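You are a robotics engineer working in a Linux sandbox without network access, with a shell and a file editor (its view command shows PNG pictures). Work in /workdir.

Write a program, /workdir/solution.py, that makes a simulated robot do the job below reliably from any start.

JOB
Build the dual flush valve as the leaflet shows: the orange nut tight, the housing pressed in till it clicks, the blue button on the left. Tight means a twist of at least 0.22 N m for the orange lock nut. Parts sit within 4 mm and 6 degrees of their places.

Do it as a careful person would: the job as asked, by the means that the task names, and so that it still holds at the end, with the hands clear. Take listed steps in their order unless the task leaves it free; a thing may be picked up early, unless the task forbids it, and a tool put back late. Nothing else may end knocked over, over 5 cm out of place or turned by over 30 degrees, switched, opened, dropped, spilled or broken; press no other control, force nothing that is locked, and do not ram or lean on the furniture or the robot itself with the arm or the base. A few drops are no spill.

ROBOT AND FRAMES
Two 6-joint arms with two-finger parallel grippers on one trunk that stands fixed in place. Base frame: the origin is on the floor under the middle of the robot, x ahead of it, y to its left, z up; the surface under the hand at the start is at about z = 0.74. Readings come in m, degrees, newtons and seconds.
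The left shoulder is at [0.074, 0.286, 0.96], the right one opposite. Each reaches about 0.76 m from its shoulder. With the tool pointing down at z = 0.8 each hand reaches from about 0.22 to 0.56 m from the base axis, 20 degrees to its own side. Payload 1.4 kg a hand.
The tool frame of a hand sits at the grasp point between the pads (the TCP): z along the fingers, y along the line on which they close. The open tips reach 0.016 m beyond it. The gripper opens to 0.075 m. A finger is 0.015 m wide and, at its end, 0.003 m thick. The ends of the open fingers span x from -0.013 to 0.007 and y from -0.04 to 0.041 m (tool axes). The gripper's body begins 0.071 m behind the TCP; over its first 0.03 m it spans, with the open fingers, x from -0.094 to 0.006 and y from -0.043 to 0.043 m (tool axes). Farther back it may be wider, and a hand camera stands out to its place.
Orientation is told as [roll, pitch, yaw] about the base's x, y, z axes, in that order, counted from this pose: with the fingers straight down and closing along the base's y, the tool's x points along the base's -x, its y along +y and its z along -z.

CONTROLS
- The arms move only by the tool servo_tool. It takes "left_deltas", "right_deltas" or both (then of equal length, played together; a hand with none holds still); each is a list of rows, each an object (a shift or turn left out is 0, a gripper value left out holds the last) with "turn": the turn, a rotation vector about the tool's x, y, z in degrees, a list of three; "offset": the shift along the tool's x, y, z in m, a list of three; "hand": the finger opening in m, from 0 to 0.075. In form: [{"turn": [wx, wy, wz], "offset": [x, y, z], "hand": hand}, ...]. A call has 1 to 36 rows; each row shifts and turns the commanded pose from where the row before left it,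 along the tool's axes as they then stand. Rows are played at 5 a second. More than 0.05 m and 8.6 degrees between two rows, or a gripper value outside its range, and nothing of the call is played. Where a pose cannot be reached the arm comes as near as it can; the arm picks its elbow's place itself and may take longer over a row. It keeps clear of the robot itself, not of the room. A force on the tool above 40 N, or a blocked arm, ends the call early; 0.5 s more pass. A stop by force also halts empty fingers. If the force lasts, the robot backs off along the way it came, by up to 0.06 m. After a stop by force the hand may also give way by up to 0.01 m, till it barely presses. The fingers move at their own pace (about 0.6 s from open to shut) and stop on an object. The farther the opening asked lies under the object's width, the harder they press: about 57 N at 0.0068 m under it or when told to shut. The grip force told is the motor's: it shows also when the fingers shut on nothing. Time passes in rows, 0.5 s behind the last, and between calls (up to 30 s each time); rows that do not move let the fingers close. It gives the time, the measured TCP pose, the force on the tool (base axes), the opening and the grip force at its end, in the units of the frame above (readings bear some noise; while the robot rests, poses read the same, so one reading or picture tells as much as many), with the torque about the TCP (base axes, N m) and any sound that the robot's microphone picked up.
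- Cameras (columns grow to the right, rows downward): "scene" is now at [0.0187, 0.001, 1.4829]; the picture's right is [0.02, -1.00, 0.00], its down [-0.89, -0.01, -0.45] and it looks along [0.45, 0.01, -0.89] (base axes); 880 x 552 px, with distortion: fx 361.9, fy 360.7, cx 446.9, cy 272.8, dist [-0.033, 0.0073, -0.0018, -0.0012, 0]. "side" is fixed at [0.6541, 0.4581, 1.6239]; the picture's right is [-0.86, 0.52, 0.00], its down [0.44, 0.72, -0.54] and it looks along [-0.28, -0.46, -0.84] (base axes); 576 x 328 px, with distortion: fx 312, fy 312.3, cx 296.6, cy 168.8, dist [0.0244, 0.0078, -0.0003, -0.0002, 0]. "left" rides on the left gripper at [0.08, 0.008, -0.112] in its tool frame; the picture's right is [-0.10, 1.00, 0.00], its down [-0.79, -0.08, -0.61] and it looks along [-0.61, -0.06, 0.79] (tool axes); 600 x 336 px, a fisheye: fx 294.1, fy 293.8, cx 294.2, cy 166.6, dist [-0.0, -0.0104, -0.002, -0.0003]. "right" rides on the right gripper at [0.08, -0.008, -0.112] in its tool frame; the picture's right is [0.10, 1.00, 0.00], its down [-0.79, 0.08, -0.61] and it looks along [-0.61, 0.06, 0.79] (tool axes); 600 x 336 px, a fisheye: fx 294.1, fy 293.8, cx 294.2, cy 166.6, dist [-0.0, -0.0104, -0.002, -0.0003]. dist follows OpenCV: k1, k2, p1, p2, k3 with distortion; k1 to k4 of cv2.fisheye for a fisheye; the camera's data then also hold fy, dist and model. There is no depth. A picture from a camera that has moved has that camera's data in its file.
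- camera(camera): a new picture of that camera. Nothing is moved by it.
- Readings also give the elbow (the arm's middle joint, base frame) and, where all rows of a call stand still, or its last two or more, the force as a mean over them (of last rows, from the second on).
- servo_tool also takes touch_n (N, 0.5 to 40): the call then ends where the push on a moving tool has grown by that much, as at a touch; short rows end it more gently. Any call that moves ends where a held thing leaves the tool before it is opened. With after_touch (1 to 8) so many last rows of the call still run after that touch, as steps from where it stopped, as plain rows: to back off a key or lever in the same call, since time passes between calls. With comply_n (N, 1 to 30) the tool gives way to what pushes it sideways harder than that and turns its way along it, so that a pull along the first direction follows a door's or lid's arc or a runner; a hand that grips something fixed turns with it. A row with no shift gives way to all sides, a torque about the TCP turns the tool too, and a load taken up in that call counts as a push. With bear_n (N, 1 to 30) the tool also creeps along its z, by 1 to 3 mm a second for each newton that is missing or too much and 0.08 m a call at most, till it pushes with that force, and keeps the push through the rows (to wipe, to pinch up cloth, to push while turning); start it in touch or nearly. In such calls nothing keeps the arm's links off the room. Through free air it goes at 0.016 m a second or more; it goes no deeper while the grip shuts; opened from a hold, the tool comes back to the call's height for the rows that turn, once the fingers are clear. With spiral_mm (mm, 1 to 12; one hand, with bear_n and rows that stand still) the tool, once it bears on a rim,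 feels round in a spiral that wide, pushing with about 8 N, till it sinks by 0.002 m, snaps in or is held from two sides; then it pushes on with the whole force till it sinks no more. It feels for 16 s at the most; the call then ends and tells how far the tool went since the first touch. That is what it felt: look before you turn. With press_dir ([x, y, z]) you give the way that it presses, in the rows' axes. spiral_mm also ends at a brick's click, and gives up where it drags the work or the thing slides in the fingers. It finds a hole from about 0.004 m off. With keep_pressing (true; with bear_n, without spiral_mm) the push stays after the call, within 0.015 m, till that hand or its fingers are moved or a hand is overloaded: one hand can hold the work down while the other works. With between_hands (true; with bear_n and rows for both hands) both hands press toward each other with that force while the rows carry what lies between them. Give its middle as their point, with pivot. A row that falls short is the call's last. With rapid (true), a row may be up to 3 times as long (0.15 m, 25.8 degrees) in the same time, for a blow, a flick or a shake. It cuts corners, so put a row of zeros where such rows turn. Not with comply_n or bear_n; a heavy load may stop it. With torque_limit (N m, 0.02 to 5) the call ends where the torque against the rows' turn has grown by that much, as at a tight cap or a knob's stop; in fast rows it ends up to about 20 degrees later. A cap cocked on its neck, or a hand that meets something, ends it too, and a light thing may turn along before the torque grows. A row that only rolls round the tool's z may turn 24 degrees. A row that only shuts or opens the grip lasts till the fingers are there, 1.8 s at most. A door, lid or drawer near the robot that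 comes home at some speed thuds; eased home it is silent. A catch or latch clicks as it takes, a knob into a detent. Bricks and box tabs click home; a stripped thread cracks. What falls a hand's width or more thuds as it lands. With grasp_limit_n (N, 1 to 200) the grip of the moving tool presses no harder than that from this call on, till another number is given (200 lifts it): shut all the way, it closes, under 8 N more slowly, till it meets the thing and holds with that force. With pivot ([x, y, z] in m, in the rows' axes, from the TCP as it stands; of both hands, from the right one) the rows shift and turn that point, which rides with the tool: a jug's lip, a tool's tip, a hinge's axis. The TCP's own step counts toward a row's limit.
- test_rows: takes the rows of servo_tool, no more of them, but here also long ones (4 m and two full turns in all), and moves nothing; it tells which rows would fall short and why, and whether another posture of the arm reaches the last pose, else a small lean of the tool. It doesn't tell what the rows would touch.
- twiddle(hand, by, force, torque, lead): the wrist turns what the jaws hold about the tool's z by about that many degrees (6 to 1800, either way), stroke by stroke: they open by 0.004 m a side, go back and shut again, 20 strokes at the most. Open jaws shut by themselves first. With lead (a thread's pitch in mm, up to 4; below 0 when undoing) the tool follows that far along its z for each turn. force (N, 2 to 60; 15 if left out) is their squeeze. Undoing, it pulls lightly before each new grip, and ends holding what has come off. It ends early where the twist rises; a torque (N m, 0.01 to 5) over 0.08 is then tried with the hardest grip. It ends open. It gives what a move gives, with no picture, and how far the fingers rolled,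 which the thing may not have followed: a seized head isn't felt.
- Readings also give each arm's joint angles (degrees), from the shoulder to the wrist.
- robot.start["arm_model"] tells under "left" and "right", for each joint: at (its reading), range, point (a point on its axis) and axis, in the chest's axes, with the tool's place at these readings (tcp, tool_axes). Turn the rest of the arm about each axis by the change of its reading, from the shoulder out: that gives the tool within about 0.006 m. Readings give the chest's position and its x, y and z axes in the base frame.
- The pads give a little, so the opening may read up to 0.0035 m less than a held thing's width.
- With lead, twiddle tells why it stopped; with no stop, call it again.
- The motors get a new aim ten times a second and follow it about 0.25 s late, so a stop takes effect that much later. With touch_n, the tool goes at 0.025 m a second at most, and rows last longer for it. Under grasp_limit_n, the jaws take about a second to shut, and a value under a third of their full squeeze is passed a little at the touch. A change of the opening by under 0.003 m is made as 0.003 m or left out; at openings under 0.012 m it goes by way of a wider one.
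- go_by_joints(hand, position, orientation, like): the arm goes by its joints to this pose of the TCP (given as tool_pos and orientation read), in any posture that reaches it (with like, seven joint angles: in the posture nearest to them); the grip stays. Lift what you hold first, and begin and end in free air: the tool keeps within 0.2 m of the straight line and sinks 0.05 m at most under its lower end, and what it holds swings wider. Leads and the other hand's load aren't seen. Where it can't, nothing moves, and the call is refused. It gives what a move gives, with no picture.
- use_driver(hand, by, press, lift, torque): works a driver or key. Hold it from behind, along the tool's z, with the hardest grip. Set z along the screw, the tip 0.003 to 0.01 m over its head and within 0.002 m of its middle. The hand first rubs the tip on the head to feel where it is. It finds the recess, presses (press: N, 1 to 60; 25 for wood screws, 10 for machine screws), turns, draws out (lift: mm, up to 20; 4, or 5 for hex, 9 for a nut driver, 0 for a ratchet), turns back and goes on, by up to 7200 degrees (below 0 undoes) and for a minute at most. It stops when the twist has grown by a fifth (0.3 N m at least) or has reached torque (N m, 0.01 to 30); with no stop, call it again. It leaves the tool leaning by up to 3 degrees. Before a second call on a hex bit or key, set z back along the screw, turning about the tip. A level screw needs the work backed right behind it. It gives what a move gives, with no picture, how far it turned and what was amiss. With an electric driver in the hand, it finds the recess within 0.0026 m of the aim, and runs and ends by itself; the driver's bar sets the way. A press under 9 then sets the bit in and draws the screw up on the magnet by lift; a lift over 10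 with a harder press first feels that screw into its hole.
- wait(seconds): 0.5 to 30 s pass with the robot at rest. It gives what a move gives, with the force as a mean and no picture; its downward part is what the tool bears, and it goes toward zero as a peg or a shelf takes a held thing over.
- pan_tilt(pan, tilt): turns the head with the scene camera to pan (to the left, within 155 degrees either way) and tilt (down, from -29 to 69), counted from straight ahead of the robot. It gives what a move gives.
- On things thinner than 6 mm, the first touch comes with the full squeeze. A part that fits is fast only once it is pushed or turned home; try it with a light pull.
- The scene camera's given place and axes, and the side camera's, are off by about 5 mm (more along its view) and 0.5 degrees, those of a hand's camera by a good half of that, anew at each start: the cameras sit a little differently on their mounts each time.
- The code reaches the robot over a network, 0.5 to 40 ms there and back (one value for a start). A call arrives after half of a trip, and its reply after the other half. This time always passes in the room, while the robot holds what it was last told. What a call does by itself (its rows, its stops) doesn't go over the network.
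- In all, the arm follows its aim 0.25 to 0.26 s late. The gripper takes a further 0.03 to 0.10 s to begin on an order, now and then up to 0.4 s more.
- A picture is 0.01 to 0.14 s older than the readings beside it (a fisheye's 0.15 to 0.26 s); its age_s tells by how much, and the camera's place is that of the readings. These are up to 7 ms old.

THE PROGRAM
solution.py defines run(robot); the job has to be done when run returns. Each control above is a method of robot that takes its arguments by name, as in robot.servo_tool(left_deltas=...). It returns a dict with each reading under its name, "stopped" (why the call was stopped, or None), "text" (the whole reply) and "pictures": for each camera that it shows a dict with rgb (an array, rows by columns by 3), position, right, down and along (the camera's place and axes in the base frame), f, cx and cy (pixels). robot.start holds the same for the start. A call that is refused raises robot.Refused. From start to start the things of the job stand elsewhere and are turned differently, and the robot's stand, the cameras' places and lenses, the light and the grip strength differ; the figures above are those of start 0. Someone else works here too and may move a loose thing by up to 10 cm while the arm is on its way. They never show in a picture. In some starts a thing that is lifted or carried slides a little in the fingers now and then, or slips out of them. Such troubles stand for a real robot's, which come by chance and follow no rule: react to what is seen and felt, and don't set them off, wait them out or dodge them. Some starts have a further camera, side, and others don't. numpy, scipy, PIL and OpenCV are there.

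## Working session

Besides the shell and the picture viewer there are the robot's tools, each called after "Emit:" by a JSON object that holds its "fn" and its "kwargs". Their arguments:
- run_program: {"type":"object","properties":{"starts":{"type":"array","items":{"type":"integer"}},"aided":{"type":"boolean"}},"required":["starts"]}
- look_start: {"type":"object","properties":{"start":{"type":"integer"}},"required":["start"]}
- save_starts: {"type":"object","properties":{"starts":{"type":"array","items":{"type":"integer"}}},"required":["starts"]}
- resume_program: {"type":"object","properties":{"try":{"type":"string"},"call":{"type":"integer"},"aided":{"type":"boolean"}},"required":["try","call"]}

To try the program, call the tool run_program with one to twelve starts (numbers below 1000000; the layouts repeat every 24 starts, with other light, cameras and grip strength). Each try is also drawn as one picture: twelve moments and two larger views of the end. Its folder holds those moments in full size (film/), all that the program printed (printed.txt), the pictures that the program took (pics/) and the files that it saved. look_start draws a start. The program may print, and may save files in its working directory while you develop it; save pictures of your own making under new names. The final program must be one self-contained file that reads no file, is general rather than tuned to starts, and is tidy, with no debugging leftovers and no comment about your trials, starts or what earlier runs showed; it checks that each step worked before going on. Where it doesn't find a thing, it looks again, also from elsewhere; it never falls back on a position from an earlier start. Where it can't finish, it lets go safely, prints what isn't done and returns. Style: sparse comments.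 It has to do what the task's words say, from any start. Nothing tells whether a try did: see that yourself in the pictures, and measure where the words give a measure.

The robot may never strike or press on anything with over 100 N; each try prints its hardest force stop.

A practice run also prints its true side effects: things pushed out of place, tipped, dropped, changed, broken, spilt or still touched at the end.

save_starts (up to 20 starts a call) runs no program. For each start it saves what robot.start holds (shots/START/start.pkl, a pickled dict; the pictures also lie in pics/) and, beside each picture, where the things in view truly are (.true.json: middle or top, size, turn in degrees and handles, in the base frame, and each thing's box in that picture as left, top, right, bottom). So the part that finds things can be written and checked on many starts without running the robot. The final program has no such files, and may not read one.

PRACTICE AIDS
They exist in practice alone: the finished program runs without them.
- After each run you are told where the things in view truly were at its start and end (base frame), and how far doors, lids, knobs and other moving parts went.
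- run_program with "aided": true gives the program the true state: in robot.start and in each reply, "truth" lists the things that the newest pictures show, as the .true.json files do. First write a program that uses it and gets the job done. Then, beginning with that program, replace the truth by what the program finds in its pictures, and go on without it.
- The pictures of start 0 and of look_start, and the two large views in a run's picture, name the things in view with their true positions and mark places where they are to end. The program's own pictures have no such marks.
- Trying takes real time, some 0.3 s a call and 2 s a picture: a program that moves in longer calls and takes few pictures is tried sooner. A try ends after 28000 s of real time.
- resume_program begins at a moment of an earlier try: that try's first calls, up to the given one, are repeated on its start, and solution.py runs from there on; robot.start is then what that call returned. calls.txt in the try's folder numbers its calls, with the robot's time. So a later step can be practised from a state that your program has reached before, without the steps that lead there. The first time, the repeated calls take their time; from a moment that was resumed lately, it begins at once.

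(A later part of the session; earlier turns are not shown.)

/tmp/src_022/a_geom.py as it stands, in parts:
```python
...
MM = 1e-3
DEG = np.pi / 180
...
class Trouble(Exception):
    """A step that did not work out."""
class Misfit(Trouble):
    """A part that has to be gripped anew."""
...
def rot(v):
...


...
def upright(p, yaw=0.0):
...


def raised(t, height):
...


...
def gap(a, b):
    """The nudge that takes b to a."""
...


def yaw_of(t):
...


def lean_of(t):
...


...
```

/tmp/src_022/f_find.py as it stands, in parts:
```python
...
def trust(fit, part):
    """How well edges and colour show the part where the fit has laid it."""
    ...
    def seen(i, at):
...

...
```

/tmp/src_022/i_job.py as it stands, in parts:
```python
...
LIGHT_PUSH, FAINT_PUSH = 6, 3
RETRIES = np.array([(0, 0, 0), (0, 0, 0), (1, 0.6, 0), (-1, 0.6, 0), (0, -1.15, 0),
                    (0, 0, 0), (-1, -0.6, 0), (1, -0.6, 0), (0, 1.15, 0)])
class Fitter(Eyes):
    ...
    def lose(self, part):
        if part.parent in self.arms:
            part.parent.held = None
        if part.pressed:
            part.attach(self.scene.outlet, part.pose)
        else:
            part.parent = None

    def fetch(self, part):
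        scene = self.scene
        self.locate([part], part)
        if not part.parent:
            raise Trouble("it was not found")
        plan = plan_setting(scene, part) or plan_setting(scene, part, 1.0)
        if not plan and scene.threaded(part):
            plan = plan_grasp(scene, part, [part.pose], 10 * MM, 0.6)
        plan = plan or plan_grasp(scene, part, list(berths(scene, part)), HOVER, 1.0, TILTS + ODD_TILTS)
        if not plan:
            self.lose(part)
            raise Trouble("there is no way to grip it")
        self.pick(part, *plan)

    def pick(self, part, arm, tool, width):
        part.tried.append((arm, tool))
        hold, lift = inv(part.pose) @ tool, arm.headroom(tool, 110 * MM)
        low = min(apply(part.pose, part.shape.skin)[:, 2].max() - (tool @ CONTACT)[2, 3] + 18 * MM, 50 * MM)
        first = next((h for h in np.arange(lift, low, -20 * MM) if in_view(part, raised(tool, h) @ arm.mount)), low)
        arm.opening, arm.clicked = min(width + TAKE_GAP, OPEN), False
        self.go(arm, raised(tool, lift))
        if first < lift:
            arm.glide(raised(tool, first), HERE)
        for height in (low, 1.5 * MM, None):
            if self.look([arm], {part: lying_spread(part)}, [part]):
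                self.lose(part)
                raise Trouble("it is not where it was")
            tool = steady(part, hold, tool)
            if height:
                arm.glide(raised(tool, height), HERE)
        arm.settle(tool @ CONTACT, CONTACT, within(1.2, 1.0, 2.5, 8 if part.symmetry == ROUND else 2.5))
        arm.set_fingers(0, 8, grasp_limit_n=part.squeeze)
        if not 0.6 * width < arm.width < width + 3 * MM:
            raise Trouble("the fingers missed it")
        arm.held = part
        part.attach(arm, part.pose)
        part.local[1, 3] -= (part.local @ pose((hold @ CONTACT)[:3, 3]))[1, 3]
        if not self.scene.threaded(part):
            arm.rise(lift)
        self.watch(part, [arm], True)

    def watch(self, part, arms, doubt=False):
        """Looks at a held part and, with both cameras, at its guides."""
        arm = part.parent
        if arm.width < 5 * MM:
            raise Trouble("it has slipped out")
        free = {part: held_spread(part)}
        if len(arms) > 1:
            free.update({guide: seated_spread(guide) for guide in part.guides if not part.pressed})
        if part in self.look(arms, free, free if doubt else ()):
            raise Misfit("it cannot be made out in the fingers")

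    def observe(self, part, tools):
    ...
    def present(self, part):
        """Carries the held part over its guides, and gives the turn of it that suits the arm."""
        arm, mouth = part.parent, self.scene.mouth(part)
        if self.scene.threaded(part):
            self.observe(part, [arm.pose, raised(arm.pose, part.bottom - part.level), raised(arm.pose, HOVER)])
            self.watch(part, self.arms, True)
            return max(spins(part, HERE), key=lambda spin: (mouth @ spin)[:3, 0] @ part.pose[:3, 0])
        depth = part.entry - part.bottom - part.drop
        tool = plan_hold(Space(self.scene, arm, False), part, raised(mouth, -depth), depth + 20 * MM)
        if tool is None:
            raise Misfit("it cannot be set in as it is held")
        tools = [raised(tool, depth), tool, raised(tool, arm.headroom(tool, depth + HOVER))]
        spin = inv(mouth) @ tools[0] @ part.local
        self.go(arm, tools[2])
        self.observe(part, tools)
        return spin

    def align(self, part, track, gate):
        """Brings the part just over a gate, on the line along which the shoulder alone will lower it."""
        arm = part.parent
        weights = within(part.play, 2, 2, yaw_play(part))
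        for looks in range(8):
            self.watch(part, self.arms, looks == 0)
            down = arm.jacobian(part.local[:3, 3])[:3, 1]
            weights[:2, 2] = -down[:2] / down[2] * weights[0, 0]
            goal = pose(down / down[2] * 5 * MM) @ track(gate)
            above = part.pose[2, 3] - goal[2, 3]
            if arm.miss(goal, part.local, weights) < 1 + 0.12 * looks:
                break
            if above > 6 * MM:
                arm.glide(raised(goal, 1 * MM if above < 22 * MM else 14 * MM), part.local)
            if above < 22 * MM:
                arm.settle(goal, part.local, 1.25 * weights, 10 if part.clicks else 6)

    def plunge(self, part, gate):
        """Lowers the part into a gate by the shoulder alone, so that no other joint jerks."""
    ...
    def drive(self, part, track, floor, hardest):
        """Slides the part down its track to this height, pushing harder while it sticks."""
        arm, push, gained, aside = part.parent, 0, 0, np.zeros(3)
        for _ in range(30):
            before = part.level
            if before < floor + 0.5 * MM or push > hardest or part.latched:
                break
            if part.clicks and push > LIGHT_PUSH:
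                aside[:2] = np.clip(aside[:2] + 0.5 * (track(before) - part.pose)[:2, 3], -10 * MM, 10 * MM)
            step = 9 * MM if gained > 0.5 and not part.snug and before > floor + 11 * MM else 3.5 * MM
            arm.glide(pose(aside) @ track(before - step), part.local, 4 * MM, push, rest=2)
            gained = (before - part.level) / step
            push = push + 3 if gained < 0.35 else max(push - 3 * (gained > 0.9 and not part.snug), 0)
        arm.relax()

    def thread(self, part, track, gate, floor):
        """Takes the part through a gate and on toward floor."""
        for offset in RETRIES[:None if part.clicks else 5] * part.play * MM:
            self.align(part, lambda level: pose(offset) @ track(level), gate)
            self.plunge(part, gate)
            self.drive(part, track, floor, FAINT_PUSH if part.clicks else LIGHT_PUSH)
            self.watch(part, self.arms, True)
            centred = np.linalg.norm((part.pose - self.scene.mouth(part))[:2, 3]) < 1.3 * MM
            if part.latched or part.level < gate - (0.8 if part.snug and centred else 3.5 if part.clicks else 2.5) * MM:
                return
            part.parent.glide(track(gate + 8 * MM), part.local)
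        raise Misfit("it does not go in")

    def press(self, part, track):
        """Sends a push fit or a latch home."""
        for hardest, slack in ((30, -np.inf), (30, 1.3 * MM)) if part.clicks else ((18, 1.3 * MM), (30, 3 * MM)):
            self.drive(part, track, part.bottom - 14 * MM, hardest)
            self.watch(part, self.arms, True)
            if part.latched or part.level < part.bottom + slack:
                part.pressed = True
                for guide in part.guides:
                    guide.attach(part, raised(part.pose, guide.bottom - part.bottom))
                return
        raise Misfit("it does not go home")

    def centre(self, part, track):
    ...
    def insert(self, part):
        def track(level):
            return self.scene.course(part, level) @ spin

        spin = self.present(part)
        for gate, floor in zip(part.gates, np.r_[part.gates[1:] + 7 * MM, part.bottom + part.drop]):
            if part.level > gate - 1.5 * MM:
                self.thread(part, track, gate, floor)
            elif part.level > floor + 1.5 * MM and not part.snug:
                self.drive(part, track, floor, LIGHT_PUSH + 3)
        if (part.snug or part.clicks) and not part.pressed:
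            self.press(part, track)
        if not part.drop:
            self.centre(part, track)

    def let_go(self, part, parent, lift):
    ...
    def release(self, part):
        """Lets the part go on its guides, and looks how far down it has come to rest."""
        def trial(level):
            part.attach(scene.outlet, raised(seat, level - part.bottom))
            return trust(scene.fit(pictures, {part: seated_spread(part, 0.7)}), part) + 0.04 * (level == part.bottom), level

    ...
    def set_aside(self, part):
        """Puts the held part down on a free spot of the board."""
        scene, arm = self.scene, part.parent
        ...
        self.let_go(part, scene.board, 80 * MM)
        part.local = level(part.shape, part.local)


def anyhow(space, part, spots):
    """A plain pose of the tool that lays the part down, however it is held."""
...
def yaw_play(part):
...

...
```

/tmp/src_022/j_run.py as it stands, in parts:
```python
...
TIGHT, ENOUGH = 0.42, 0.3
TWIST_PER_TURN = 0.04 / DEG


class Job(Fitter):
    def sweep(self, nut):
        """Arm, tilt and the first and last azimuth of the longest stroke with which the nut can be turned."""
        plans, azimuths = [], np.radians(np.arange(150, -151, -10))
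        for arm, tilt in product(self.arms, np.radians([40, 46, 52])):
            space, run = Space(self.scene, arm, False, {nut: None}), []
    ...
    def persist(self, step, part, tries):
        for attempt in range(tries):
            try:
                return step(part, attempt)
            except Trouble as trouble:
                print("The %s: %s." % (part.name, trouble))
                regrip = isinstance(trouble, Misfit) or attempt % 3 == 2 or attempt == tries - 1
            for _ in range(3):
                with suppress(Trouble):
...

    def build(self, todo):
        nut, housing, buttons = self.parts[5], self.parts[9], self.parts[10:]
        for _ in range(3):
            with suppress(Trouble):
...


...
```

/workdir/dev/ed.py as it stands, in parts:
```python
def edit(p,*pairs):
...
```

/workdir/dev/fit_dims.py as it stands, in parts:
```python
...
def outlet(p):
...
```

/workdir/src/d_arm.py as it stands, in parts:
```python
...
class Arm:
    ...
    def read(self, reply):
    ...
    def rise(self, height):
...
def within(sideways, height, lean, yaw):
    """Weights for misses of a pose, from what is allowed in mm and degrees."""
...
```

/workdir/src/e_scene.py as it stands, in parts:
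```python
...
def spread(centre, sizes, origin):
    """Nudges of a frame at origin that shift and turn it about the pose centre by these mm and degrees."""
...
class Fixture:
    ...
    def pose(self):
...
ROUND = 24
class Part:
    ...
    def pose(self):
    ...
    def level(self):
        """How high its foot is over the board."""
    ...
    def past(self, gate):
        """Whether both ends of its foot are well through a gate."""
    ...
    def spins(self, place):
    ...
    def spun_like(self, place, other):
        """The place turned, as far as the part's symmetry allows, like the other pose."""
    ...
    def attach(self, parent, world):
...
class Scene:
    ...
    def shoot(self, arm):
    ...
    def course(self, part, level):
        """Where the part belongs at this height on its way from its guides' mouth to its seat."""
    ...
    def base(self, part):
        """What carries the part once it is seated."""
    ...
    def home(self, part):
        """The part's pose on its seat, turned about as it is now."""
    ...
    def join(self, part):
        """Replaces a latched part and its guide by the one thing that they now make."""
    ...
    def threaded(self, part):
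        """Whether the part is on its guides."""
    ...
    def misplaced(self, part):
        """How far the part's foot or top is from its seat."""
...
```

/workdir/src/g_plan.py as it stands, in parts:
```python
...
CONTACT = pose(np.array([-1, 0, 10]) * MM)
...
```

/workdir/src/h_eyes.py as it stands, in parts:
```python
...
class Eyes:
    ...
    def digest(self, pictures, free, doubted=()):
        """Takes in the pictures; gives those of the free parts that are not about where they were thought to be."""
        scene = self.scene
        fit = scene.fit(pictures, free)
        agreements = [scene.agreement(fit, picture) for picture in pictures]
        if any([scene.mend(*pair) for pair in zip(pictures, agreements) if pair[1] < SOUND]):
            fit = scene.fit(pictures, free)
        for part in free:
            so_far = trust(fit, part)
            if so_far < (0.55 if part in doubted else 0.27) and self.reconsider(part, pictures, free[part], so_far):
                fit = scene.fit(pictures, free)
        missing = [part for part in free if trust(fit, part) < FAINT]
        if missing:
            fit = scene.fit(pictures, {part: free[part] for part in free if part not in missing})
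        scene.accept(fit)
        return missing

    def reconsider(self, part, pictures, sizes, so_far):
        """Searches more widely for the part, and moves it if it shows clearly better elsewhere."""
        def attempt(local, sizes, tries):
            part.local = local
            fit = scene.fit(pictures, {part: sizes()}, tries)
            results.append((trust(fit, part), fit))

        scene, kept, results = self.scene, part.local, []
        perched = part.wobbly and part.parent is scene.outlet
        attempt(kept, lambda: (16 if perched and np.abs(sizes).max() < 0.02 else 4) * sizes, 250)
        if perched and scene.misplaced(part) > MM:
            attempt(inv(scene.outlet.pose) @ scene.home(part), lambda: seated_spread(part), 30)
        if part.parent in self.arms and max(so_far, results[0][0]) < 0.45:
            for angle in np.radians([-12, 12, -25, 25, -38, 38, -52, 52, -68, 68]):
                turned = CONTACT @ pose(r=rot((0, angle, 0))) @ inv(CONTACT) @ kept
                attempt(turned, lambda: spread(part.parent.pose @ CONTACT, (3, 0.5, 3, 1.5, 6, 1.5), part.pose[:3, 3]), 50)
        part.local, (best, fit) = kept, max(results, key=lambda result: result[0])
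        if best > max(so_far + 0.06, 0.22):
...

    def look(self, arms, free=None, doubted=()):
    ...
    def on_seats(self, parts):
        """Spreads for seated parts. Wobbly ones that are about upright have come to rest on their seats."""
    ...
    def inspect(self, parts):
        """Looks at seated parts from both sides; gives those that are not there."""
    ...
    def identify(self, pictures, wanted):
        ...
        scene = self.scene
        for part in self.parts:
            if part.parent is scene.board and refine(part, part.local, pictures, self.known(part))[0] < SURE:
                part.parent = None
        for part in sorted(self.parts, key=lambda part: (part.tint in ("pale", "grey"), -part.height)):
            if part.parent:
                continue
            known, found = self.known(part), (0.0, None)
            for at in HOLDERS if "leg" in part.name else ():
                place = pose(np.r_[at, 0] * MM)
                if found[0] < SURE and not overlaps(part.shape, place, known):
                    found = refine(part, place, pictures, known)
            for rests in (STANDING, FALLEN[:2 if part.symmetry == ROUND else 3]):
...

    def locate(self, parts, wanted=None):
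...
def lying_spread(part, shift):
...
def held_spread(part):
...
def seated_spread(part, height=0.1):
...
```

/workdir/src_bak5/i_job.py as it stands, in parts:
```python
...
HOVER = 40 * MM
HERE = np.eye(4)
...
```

```bash
cd /workdir && python - <<'EOF'
exec(open('dev/ed.py').read())
edit('src/h_eyes.py','''        def attempt(local, sizes, tries):
            part.local = local
            fit = scene.fit(pictures, {part: sizes()}, tries)
            results.append((trust(fit, part), fit))
''','''        def attempt(sizes, tries):
            fit = scene.fit(pictures, {part: sizes}, tries)
            results.append((trust(fit, part), fit))
''','''        attempt(kept, lambda: (16 if perched and np.abs(sizes).max() < 0.02 else 4) * sizes, 250)
        if perched and scene.misplaced(part) > MM:
            attempt(inv(scene.outlet.pose) @ scene.home(part), lambda: seated_spread(part), 30)
''','''        attempt(16 * seated_spread(part) if perched else 4 * sizes, 250)
        if perched and scene.misplaced(part) > MM:
            part.attach(scene.outlet, scene.home(part))
            attempt(seated_spread(part), 30)
''','''                turned = CONTACT @ pose(r=rot((0, angle, 0))) @ inv(CONTACT) @ kept
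                attempt(turned, lambda: spread(part.parent.pose @ CONTACT, (3, 0.5, 3, 1.5, 6, 1.5), part.pose[:3, 3]), 50)
''','''                part.local = CONTACT @ pose(r=rot((0, angle, 0))) @ inv(CONTACT) @ kept
                attempt(spread(part.parent.pose @ CONTACT, (3, 0.5, 3, 1.5, 6, 1.5), part.pose[:3, 3]), 50)
''')

edit('src/i_job.py','''        if part.pressed:
            part.attach(self.scene.outlet, part.pose)
        else:
            part.parent = None
''','''        if part.pressed:
            part.attach(self.scene.outlet, part.pose)
        else:
            for other in [other for other in self.parts if part in (other, other.parent)]:
                other.parent = None
''',
'''        for height in (low, 1.5 * MM, None):
            if self.look([arm], {part: lying_spread(part)}, [part]):''','''        for shift, height in ((2.5, low), (1.3, 1.5 * MM), (1.3, None)):
            if self.look([arm], {part: lying_spread(part, shift)}, [part]):''',
'''8 if part.symmetry == ROUND else 2.5))''','''8 if part.symmetry == ROUND else 2.5), 10)''',
'''< width + 3 * MM:''','''< width + (1.5 if part.soft else 3) * MM:''',
'''        """Looks at a held part and, with both cameras, at its guides."""
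        arm = part.parent
        if arm.width < 5 * MM:
            raise Trouble("it has slipped out")
        free = {part: held_spread(part)}
        if len(arms) > 1:
            free.update({guide: seated_spread(guide) for guide in part.guides if not part.pressed})
        if part in self.look(arms, free, free if doubt else ()):
            raise Misfit("it cannot be made out in the fingers")
''','''        """Looks at a held part and, with both cameras, at its guides; gives those that are not seen."""
        if part.parent.width < 5 * MM:
            raise Trouble("it has slipped out")
        free = {part: held_spread(part), **self.on_seats(part.guides if len(arms) > 1 else ())}
        missing = self.look(arms, free, free if doubt else ())
        if part in missing:
            raise Misfit("it cannot be made out in the fingers")
        return missing
''',
'''        """Carries the held part over its guides, and gives the turn of it that suits the arm."""''',
'''        """Carries the held part over its guides, and gives the turn about its axis that suits the arm."""''',
'''            return max(spins(part, HERE), key=lambda spin: (mouth @ spin)[:3, 0] @ part.pose[:3, 0])
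''','''            return inv(mouth) @ part.spun_like(mouth, part.pose)
''',
'''        arm = part.parent
        weights = within(part.play, 2, 2, yaw_play(part))
        for looks in range(8):
            self.watch(part, self.arms, looks == 0)
            down''','''        scene, arm, upset = self.scene, part.parent, 0
        weights = within(part.play, 2, 2, yaw_play(part))
        for looks in range(8):
            mouth = scene.mouth(part)
            missing = self.watch(part, self.arms, looks == 0 or upset)
            loose = [guide for guide in part.guides if guide.wobbly and gate == part.entry]
            unfit = any(guide in missing or len(loose) > 1 and not scene.seated(guide) for guide in loose)
            pushed = loose and looks and not upset and np.hypot(*gap(mouth, scene.mouth(part))[:2]) > 4 * MM
            upset = (upset + 1) * bool(unfit or pushed)
            if upset > 2:
                raise Misfit("its guides are not in place")
            if upset:
                arm.rise(gate + 18 * MM - part.level)
                continue
            down''',
'''10 if part.clicks else 6)''','''10 if part.span else 6)''',
'''            if part.clicks and push > LIGHT_PUSH:''','''            if part.joins and push > LIGHT_PUSH:''',
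'''        for offset in RETRIES[:None if part.clicks else 5] * part.play * MM:
            self.align(part, lambda level: pose(offset) @ track(level), gate)
            self.plunge(part, gate)
            self.drive(part, track, floor, FAINT_PUSH if part.clicks else LIGHT_PUSH)
            self.watch(part, self.arms, True)
            centred = np.linalg.norm((part.pose - self.scene.mouth(part))[:2, 3]) < 1.3 * MM
            if part.latched or part.level < gate - (0.8 if part.snug and centred else 3.5 if part.clicks else 2.5) * MM:
                return
''','''        for offset in RETRIES[:None if part.span else 5] * part.play * MM:
            self.align(part, lambda level: pose(offset) @ track(level), gate)
            self.plunge(part, gate)
            self.drive(part, track, floor, FAINT_PUSH if part.joins else LIGHT_PUSH)
            if part.latched:
                return
            self.watch(part, self.arms, True)
            centred = np.linalg.norm((part.pose - self.scene.mouth(part))[:2, 3]) < 1.3 * MM
            if part.past(gate + 1.7 * MM * (part.snug and centred)):
                return
''',
'''        for hardest, slack in ((30, -np.inf), (30, 1.3 * MM)) if part.clicks else ((18, 1.3 * MM), (30, 3 * MM)):
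            self.drive(part, track, part.bottom - 14 * MM, hardest)
            self.watch(part, self.arms, True)
            if part.latched or part.level < part.bottom + slack:
                part.pressed = True
                for guide in part.guides:
                    guide.attach(part, raised(part.pose, guide.bottom - part.bottom))
                return
''','''        for hardest, slack in ((30, 0), (30, 1 * MM)) if part.joins else ((18, 1.3 * MM), (30, 3 * MM)):
            self.drive(part, track, part.bottom - 14 * MM, hardest)
            if not part.latched:
                self.watch(part, self.arms, True)
            if part.latched or -(slack if part.joins else 4 * MM) < part.level - part.bottom < slack:
                part.pressed = True
                return
''',
'''            if part.level > gate - 1.5 * MM:
                self.thread(part, track, gate, floor)''','''            if not (part.past(gate) or part.latched):
                self.thread(part, track, gate, floor)''',
'''        if (part.snug or part.clicks) and not part.pressed:
            self.press(part, track)
        if not part.drop:
            self.centre(part, track)
''','''        if (part.snug or part.joins) and not part.pressed:
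            self.press(part, track)
        if part.joins:
            return self.scene.join(part)
        if not part.drop:
            self.centre(part, track)
        if not self.scene.threaded(part):
            raise Trouble("it has come off its guides")
        self.release(part)
''',
'''            part.attach(scene.outlet, raised(seat, level - part.bottom))
            return''','''            part.attach(base, raised(seat, level - part.bottom))
            return''',
'''        scene = self.scene
        seat = scene.course(part, part.bottom)
        off = np.clip(gap(part.pose, seat)[:2], -2 * part.sway[0] * MM, 2 * part.sway[0] * MM)
        seat = upright(seat[:3, 3] + (*off, 0), yaw_of(part.pose))
        levels = np.arange(part.bottom, part.bottom + max(part.level - part.bottom + 1.5 * MM, MM), 4 * MM)
        self.let_go(part, scene.outlet, min(part.entry - part.bottom + HOVER, 100 * MM))
        pictures = self.shoot(self.arms)
        trial(max(map(trial, levels))[1])
        free = {part: seated_spread(part, 0.5), **{guide: seated_spread(guide) for guide in part.guides if part.drop}}
        if part in self.digest(pictures, free, free):
            self.lose(part)
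        elif abs(part.level - part.bottom) < 2.2 * MM:
            part.attach(scene.outlet, raised(part.pose, part.bottom - part.level))
''','''        scene, base = self.scene, self.scene.base(part)
        off = np.clip(gap(part.pose, scene.home(part))[:2], -2 * part.sway[0] * MM, 2 * part.sway[0] * MM)
        levels = np.arange(part.bottom, part.bottom + max(part.level - part.bottom + 1.5 * MM, MM), 4 * MM)
        self.let_go(part, base, min(part.entry - part.bottom + HOVER, 100 * MM))
        pictures = self.shoot(self.arms)
        if base in self.parts:
            part.attach(base, scene.home(part))
            self.digest(pictures, self.on_seats([base]), [base])
        seat = pose((*off * (not part.wobbly and not part.drop), 0)) @ scene.home(part)
        trial(max(map(trial, levels))[1])
        if self.digest(pictures, {part: seated_spread(part, 0.5)}, [part]):
            self.lose(part)
        elif abs(part.pose[2, 3] - seat[2, 3]) < 2.2 * MM:
            part.attach(base, raised(part.pose, seat[2, 3] - part.pose[2, 3]))
''',
'''        part.local = level(part.shape, part.local)
''','''        part.local = level(part.shape, part.local)
        if 5.5 * DEG < lean_of(part.pose) and abs(lean_of(part.pose) - 90 * DEG) > 5.5 * DEG:
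            self.lose(part)
''')

edit('src/j_run.py','''        scene = self.scene
        allowed = min(2.4 + 0.3 * attempt, 3.6) * MM

        def seated():
            on_outlet = part.parent and part.parent is not scene.board and part.parent not in self.arms
            return on_outlet and scene.misplaced(part) < allowed and part.pressed == (part.snug or part.clicks)

        if not seated() and part.parent not in self.arms:
            self.locate([part], part)
            if not seated():
                self.fetch(part)
        if not seated():
            self.insert(part)
            self.release(part)
        if not seated():
            raise Trouble("it is not in its place")
''','''        scene, allowed = self.scene, min(2.4 + 0.3 * attempt, 3.6) * MM
        for arm in self.arms:
            if arm.held not in (None, part):
                self.set_aside(arm.held)
        if part.parent not in self.arms:
            self.locate([part], part)
            if not part.parent:
                raise Trouble("it was not found")
            if scene.seated(part, allowed):
                return
            if not scene.threaded(part):
                self.repair([guide for guide in part.guides if guide.wobbly], attempt > 0)
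            self.fetch(part)
        self.insert(part)
        if not (part.joins or scene.seated(part, allowed)):
            raise Trouble("it is not in its place")

    def repair(self, parts, doubt, allowed=3.6 * MM):
        """Sets those of these parts again that have left their seats; gives whether there were any."""
        placed = [part for part in parts if part.parent]
        for part in self.inspect(placed) if doubt and placed else ():
            self.lose(part)
        amiss = [part for part in parts if not self.scene.seated(part, allowed)]
        for part in amiss:
            self.persist(self.install, part, 6)
        return bool(amiss)
''',
'''        for attempt in range(tries):
            try:
                return step(part, attempt)
            except Trouble as trouble:
                print("The %s: %s." % (part.name, trouble))
                regrip = isinstance(trouble, Misfit) or attempt % 3 == 2 or attempt == tries - 1
''','''        for attempt in range(min(tries, MOST_SETBACKS - self.setbacks)):
            try:
                return step(part, attempt)
            except Trouble as trouble:
                print("The %s: %s." % (part.name, trouble))
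                self.setbacks += 1
                regrip = isinstance(trouble, Misfit) or attempt % 3 == 2 or attempt == tries - 1
''',
'''        nut, housing, buttons = self.parts[5], self.parts[9], self.parts[10:]
''','''        nut = self.parts[5]
''',
'''        for part in self.parts:
            self.persist(self.install, part, 9)
            if part is nut:
                self.persist(self.tighten, nut, 4)
            if part in buttons:
                part.attach(housing, part.pose)
            todo.remove(part.name)
        todo.append("centring of the top")
        self.persist(self.install, housing, 5)
        todo.pop()
''','''        for part in list(self.parts):
            self.persist(self.install, part, 9)
            if part is nut:
                self.persist(self.tighten, nut, 4)
            if part.joins:
                self.persist(self.install, part.joins, 9)
            todo.remove(part.name)
        todo.append("last check of housing and buttons")
        if all(self.repair(self.parts[-3:], True, allowed * MM) for allowed in (2.4, 2.8, 3.2, 3.6)):
            raise Trouble("the upper parts do not stay in place")
        todo.pop()
''',
'''TWIST_PER_TURN = 0.04 / DEG


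class Job(Fitter):
''','''TWIST_PER_TURN = 0.04 / DEG
MOST_SETBACKS = 45


class Job(Fitter):
    setbacks = 0

''')
edit('src/i_job.py','''        self.locate([part], part)
        if not part.parent:
            raise Trouble("it was not found")
        plan =''','''        plan =''')
EOF
grep -n "clicks\|spins(" src/*.py dev/*.py | grep -v "^src/e_scene.py.*def \|part.spins\|self.spins" | head; sed -n 1,12p dev/t3.py; cat dev/fake.py | head -40
```

```text
exec(open('/workdir/dev/vis.py').read())
from tools_truth import truth
NAMES={'red valve seal':'red seal','green valve float':'green float','blue valve float':'blue float','float cage':'cage','orange lock nut':'orange nut','valve bridge':'bridge','blue push button':'blue button','green push button':'green button'}
class R: pass
r=R(); r.start=pickle.load(open('shots/0/start.pkl','rb'))
def desc(plan): 
    if plan is None: return 'NONE'
    arm,tool,w=plan; return f"{arm.hand[0]} t{np.arccos(-tool[2,2])/DEG*np.sign(-tool[2,0]+1e-9):.0f}"
for s in map(int,sys.argv[1:]):
    T=truth(s); job=Job(r); sc=job.scene; sc.blind=False; o=[t for t in T if 'outlet' in t['name']]; o=o[0]['centre'] if o else (.51,-.07)
    sc.state[-6:]=[o[0],o[1],0]*2; P={p.name:p for p in sc.parts}
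    for t in T:
"""Kinematic stand-in for dry runs."""
import pickle,numpy as np
class Fake:
    class Refused(Exception): pass
    def __init__(s,g,start):
        s.g=g; s.start=start; s.T={h:g['pose_read'](start,h) for h in g['HANDS']}; s.w={h:.075 for h in s.T}; s.n=0
        s.M={h:g['inv'](s.T[h])@g['Picture'](start['pictures'][h]).told for h in s.T}
    def reply(s):
        r={'stopped':None,'text':''}
        for h,T in s.T.items():
            r[h+'_tool_pos']=T[:3,3]; r[h+'_orientation']=s.g['Rotation'].from_matrix(T[:3,:3]@s.g['DOWN']).as_euler('xyz',degrees=True)
            r[h+'_grip_width']=s.w[h]; r[h+'_contact_force']=r[h+'_wrist_torque']=[0,0,0]
        return r
    def servo_tool(s,**k):
        s.n+=1
        for h in s.T:
            for r in k.get(h+'_deltas',[]):
                assert np.linalg.norm(r.get('offset',0))<.05 and np.linalg.norm(r.get('turn',0))<8.6
                s.T[h]=s.T[h]@s.g['pose'](r.get('offset',(0,0,0)),s.g['rot'](np.radians(r.get('turn',(0,0,0))))); s.w[h]=r.get('hand',s.w[h])
        return s.reply()
    def camera(s,camera):
        c=s.T[camera]@s.M[camera]
        return {'pictures':{camera:{**s.start['pictures'][camera],'position':c[:3,3],'right':c[:3,0],'down':c[:3,1],'along':c[:3,2]}}}
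```

```bash
cd /workdir && wc -l src/*.py dev/debug.py dev/dry.py && cat dev/debug.py
```

```text
   138 src/a_geom.py
   322 src/b_vision.py
   130 src/c_shapes.py
   219 src/d_arm.py
   318 src/e_scene.py
   195 src/f_find.py
   212 src/g_plan.py
   203 src/h_eyes.py
   293 src/i_job.py
   180 src/j_run.py
   119 dev/debug.py
    39 dev/dry.py
  2368 total
import pickle as _pk, time as _time, traceback as _tb, os as _os, base64 as _b64
np.set_printoptions(precision=2,suppress=True,linewidth=220)
_LOG=[]; _REC=[]; _S={'n':0,'job':None,'truth':{},'depth':0,'clock':0,'t0':_time.time()}
_TN={'red valve seal':'red seal','green valve float':'green float','blue valve float':'blue float','float cage':'cage','orange lock nut':'orange nut','valve bridge':'bridge','blue push button':'blue button','green push button':'green button','bridge leg':'leg','flush valve outlet':'outlet'}
def log(*a):
    with open('log.txt','a') as f: f.write('%4d %4.0fs '%(_S['n'],_S['clock'])+' '.join(str(x) for x in a)+'\n')
def _mm(v): return np.asarray(v)/np.array([MM]*3+[DEG]*3)[:len(v)]
class _Proxy:
    def __init__(s,r): s._r=r; s.start=r.start; s.Refused=r.Refused
    def __getattr__(s,k):
        f=getattr(s._r,k)
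        def g(**kw):
            r=f(**kw); _S['n']+=1;
            if k=='go_by_joints': log('RESET',kw['hand'])
            _S['clock']=r.get('clock',_S['clock']); t=r.get('text','')
            if _S['clock']>3800: raise RuntimeError('time cap')
            extra=[l for l in t.split('\n') if l and not l.startswith(('stops so far','clock','left_','right_','chest','head pan','left joints allow','right joints allow'))]
            if k!='camera' and (r.get('stopped') or extra): log('REPLY',r.get('stopped'),' / '.join(extra)[:400])
            if k=='camera' and r.get('truth'): _S['truth']=r['truth']
            return r
        return g
def _wrap(cls,name,after=None,before=None):
    f=getattr(cls,name)
    def g(self,*a,**k):
        if before: before(self,*a,**k)
        r=f(self,*a,**k)
        if after: after(self,r,*a,**k)
        return r
    setattr(cls,name,g)
def _rel(p):
    t=inv(_S['job'].scene.outlet.pose)@p.pose
    return np.r_[t[:3,3]/MM,t[:2,2]/DEG,yaw_of(t)/DEG].round(1)
def _true(p):
    T=_S['truth']; o=[t for t in T if 'outlet' in t['name']]
    c=[t for t in T if _TN.get(t['name'],t['name']) in p.name]
    if not o or not c: return ''
    e=apply(inv(_S['job'].scene.outlet.pose)@p.pose,p.shape.middle)/MM
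    v=[((np.array(t['centre'])-(*o[0]['centre'][:2],BOARD_Z))/MM,t) for t in c]; v,t=min(v,key=lambda x:np.linalg.norm(x[0]-e))
    return 'true mid %s tilt %s yaw %s err %s'%(v.round(0),t['tilt'],t['yaw'],(e-v).round(1))
def _overlay(fit):
    ims=[]
    for pic in dict.fromkeys(t.picture for t in fit.terms):
        ts=[t for t in fit.terms if t.picture is pic]; sc=3
        im=cv2.resize((255*(np.asarray(pic.data['rgb'])/255.)**.7).astype(np.uint8),None,fx=sc,fy=sc,interpolation=cv2.INTER_CUBIC)
        for k,t in enumerate(ts):
            if t.sample(fit.x):
                for u,v in t.pixels[::2]: cv2.circle(im,(int(((u+.5)*sc-.5)*16),int(((v+.5)*sc-.5)*16)),10,[(0,255,255),(255,0,255),(255,255,0),(0,255,0)][k%4],-1,cv2.LINE_AA,4)
        t=ts[min(2,len(ts)-1)]; u,v=pic.project(apply(t.place(fit.x),t.shape.middle)); w,h=240,200
        u=int(np.clip(u-w/2,0,600-w))*sc; v=int(np.clip(v-h/2,0,336-h))*sc
        ims.append(im[v:v+h*sc,u:u+w*sc][::-1,::-1])
    cv2.imwrite('o%04d.jpg'%_S['n'],np.hstack(ims)[...,::-1])
def _acc(self,r,fit):
    pics=list(dict.fromkeys(t.picture for t in fit.terms)); free=[t for t in fit.poses if isinstance(t,Part)]
    log('  fit',' '.join('%s B%d/%.2f O%d/%.2f'%(p.arm.hand[0],fit.count(self.board,picture=p),fit.backing(self.board,picture=p),fit.count(self.outlet,picture=p),fit.backing(self.outlet,picture=p)) for p in pics),'z %.1f'%np.linalg.norm(fit.z[:18]),'zp %.1f'%np.linalg.norm(fit.z[18:]))
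    for t in free: log('      ',t.name,'%d/%.2f/%.2f'%(fit.count(t),fit.backing(t),trust(fit,t)),_rel(t),_true(t))
    if free: _overlay(fit)
    _REC.append(('fit',_S['n'],[(None,p.arm.hand,p.arm.q.copy(),p.width) for p in pics],_state(_S['job'])))
def _fit(self,fit,pictures,free=None,tries=60):
    if tries==250: log('  wide',*['%s %.2f'%(t.name,trust(fit,t)) for t in free])
_wrap(Scene,'fit',_fit); _wrap(Scene,'accept',_acc)
_wrap(Scene,'mend',lambda s,r,p,a:log('  MEND',p.arm.hand,'%.2f'%a,r))
_wrap(Scene,'sight',lambda s,r,p:log('  SIGHT',p.arm.hand,r))
_wrap(Eyes,'digest',lambda j,r,*a,**k:r and log('  MISSING',*[p.name for p in r]))
_wrap(Scene,'fit_mount',lambda s,r,a,p:log('mount',a.hand,r,_mm(gap(a.mount,a.told_mount))))
def _cmd(a,r,*x,**k):
    _REC.append(('cmd',_S['n'],a.hand,a.aim.copy(),a.q.copy(),a.force,a.torque,a.width))
_wrap(Arm,'command',_cmd)
_wrap(Arm,'glide',lambda a,r,goal,frame,*x,**k:log('  glide',a.hand,'miss',_mm(gap(a.pose@frame,goal)).round(1),_rel(a.held) if a.held else '','F',a.force,'push',x[1] if len(x)>1 else k.get('push','')))
_wrap(Arm,'settle',lambda a,r,goal,frame,w,*x,**k:log('  settle',_S['n']-_S['n0'],'%.1f'%a.miss(goal,frame,w),_mm(gap(a.pose@frame,goal)).round(1)),lambda *a,**k:_S.update(n0=_S['n']))
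_wrap(Arm,'set_fingers',lambda a,r,o,*x,**k:log('  fingers',a.hand,round(o/MM,1),'->',round(a.width/MM,1),r[a.hand+'_grasp_force']))
def _ident(j,r,*a):
    for p in j.parts: log('   ',p.name,*((_rel(p),_true(p)) if p.parent else [None]))
_wrap(Eyes,'identify',_ident)
_search=search
def search(part,pictures,known,rests,*a,**k):
    t=_time.time(); r=_search(part,pictures,known,rests,*a,**k); log('  search',part.name,len(rests),'%.2f'%r[0],None if r[1] is None else (r[1][:3,3]/MM).round(0),'%.0fs'%(_time.time()-t)); return r
def _show(x):
    if isinstance(x,Part): return x.name
    if isinstance(x,Arm): return x.hand
    if isinstance(x,float): return '%.4f'%x
    if isinstance(x,np.ndarray) and x.shape==(4,4): return '[%s az %.0f t %.0f]'%(x[:3,3].round(3),np.arctan2(-x[0,1],x[1,1])/DEG,np.arctan2(-x[2,0],-x[2,2])/DEG)
    return ''
for _c in (Fitter,Job):
  for _n,_f in list(vars(_c).items()):
    if callable(_f) and _n not in('watch','__init__','persist','build'): _wrap(_c,_n,None,lambda j,*a,_n=_n,**k:log(_n.upper(),*map(_show,a)))
_wrap(Eyes,'survey',None,lambda j:log('SURVEY'))
_wrap(Fitter,'plunge',lambda j,r,p,*a:log('  plunged',_rel(p),'F',p.parent.force))
_wrap(Fitter,'align',lambda j,r,p,t,g:log('  aligned',_mm(gap(p.pose,t(g))).round(1)))
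_wrap(Job,'stroke',lambda j,r,n,a,ang,sq,idle:log('  twists',np.round(r,2),'idle %.2f'%np.median(idle),'level %.1f'%(n.level/MM),'outlet yaw %.1f'%(j.scene.state[-1]/DEG)))
_wrap(Job,'install',lambda j,r,p,a:log('DONE',p.name,_rel(p),'off %.1f'%(j.scene.misplaced(p)/MM),_true(p),'cpu %.0f real %.0f'%(_time.process_time(),_time.time()-_S['t0'])))
def _state(j):
    sc=j.scene; all_=sc.anchors+sc.parts
    return dict(state=sc.state.copy(),cov=sc.cov.copy(),arms=[dict(mount=a.mount,told_mount=a.told_mount,aim=a.aim,ordered=a.ordered,opening=a.opening,q_seen=a.q_seen,q=a.q,width=a.width,lags=a.lags.copy(),bias=a.bias) for a in sc.arms],
        parts=[(all_.index(p.parent) if p.parent else None,None if p.local is None else p.local.copy(),p.pressed) for p in sc.parts],n=_S['n'],extra={k:v for k,v in vars(j).items() if isinstance(v,(bool,int,float,str))})
def _restore(j,d):
    sc=j.scene; sc.state[:]=d['state']; sc.cov=d['cov']; sc.blind=False; j.lost=set(); _S['n']=d['n']; vars(j).update(d.get('extra',{}))
    for a,x in zip(sc.arms,d['arms']): vars(a).update(x)
    for p,(i,l,pr) in zip(sc.parts,d['parts']):
        p.parent,p.local,p.pressed=(None if i is None else (sc.anchors+sc.parts)[i]),l,pr
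        if i in(0,1): sc.arms[i].held=p
def _check(j,*a,**k): _pk.dump(_state(j),open('ck%04d.pkl'%_S['n'],'wb')); log('CHECKPOINT')
for _n in('install','tighten'): _wrap(Job,_n,None,_check)
_init=Eyes.__init__
def _init2(self,robot): _init(self,robot); _S['job']=self
Eyes.__init__=_init2
_Tinit=Trouble.__init__
Trouble.__init__=lambda s,*a:(log('TROUBLE',*a),_Tinit(s,*a))[1]
_run=run; _CK=None; _main=None
def run(robot):
    robot=_Proxy(robot); t=_time.time()
    try:
        if _CK:
            robot.start={**robot.start,'pictures':{h:robot.camera(camera=h)['pictures'][h] for h in HANDS}}
            job=Job(robot); _restore(job,_pk.loads(_b64.b64decode(_CK))); _S['n']+=2; _main(job)
        elif _main: _main(Job(robot))
        else: _run(robot)
    except Exception:
        log(_tb.format_exc()); print(_tb.format_exc()[-400:])
    log('END real %.0fs cpu %.0f'%(_time.time()-t,_time.process_time())); _pk.dump(_REC,open('rec.pkl','wb'))
```

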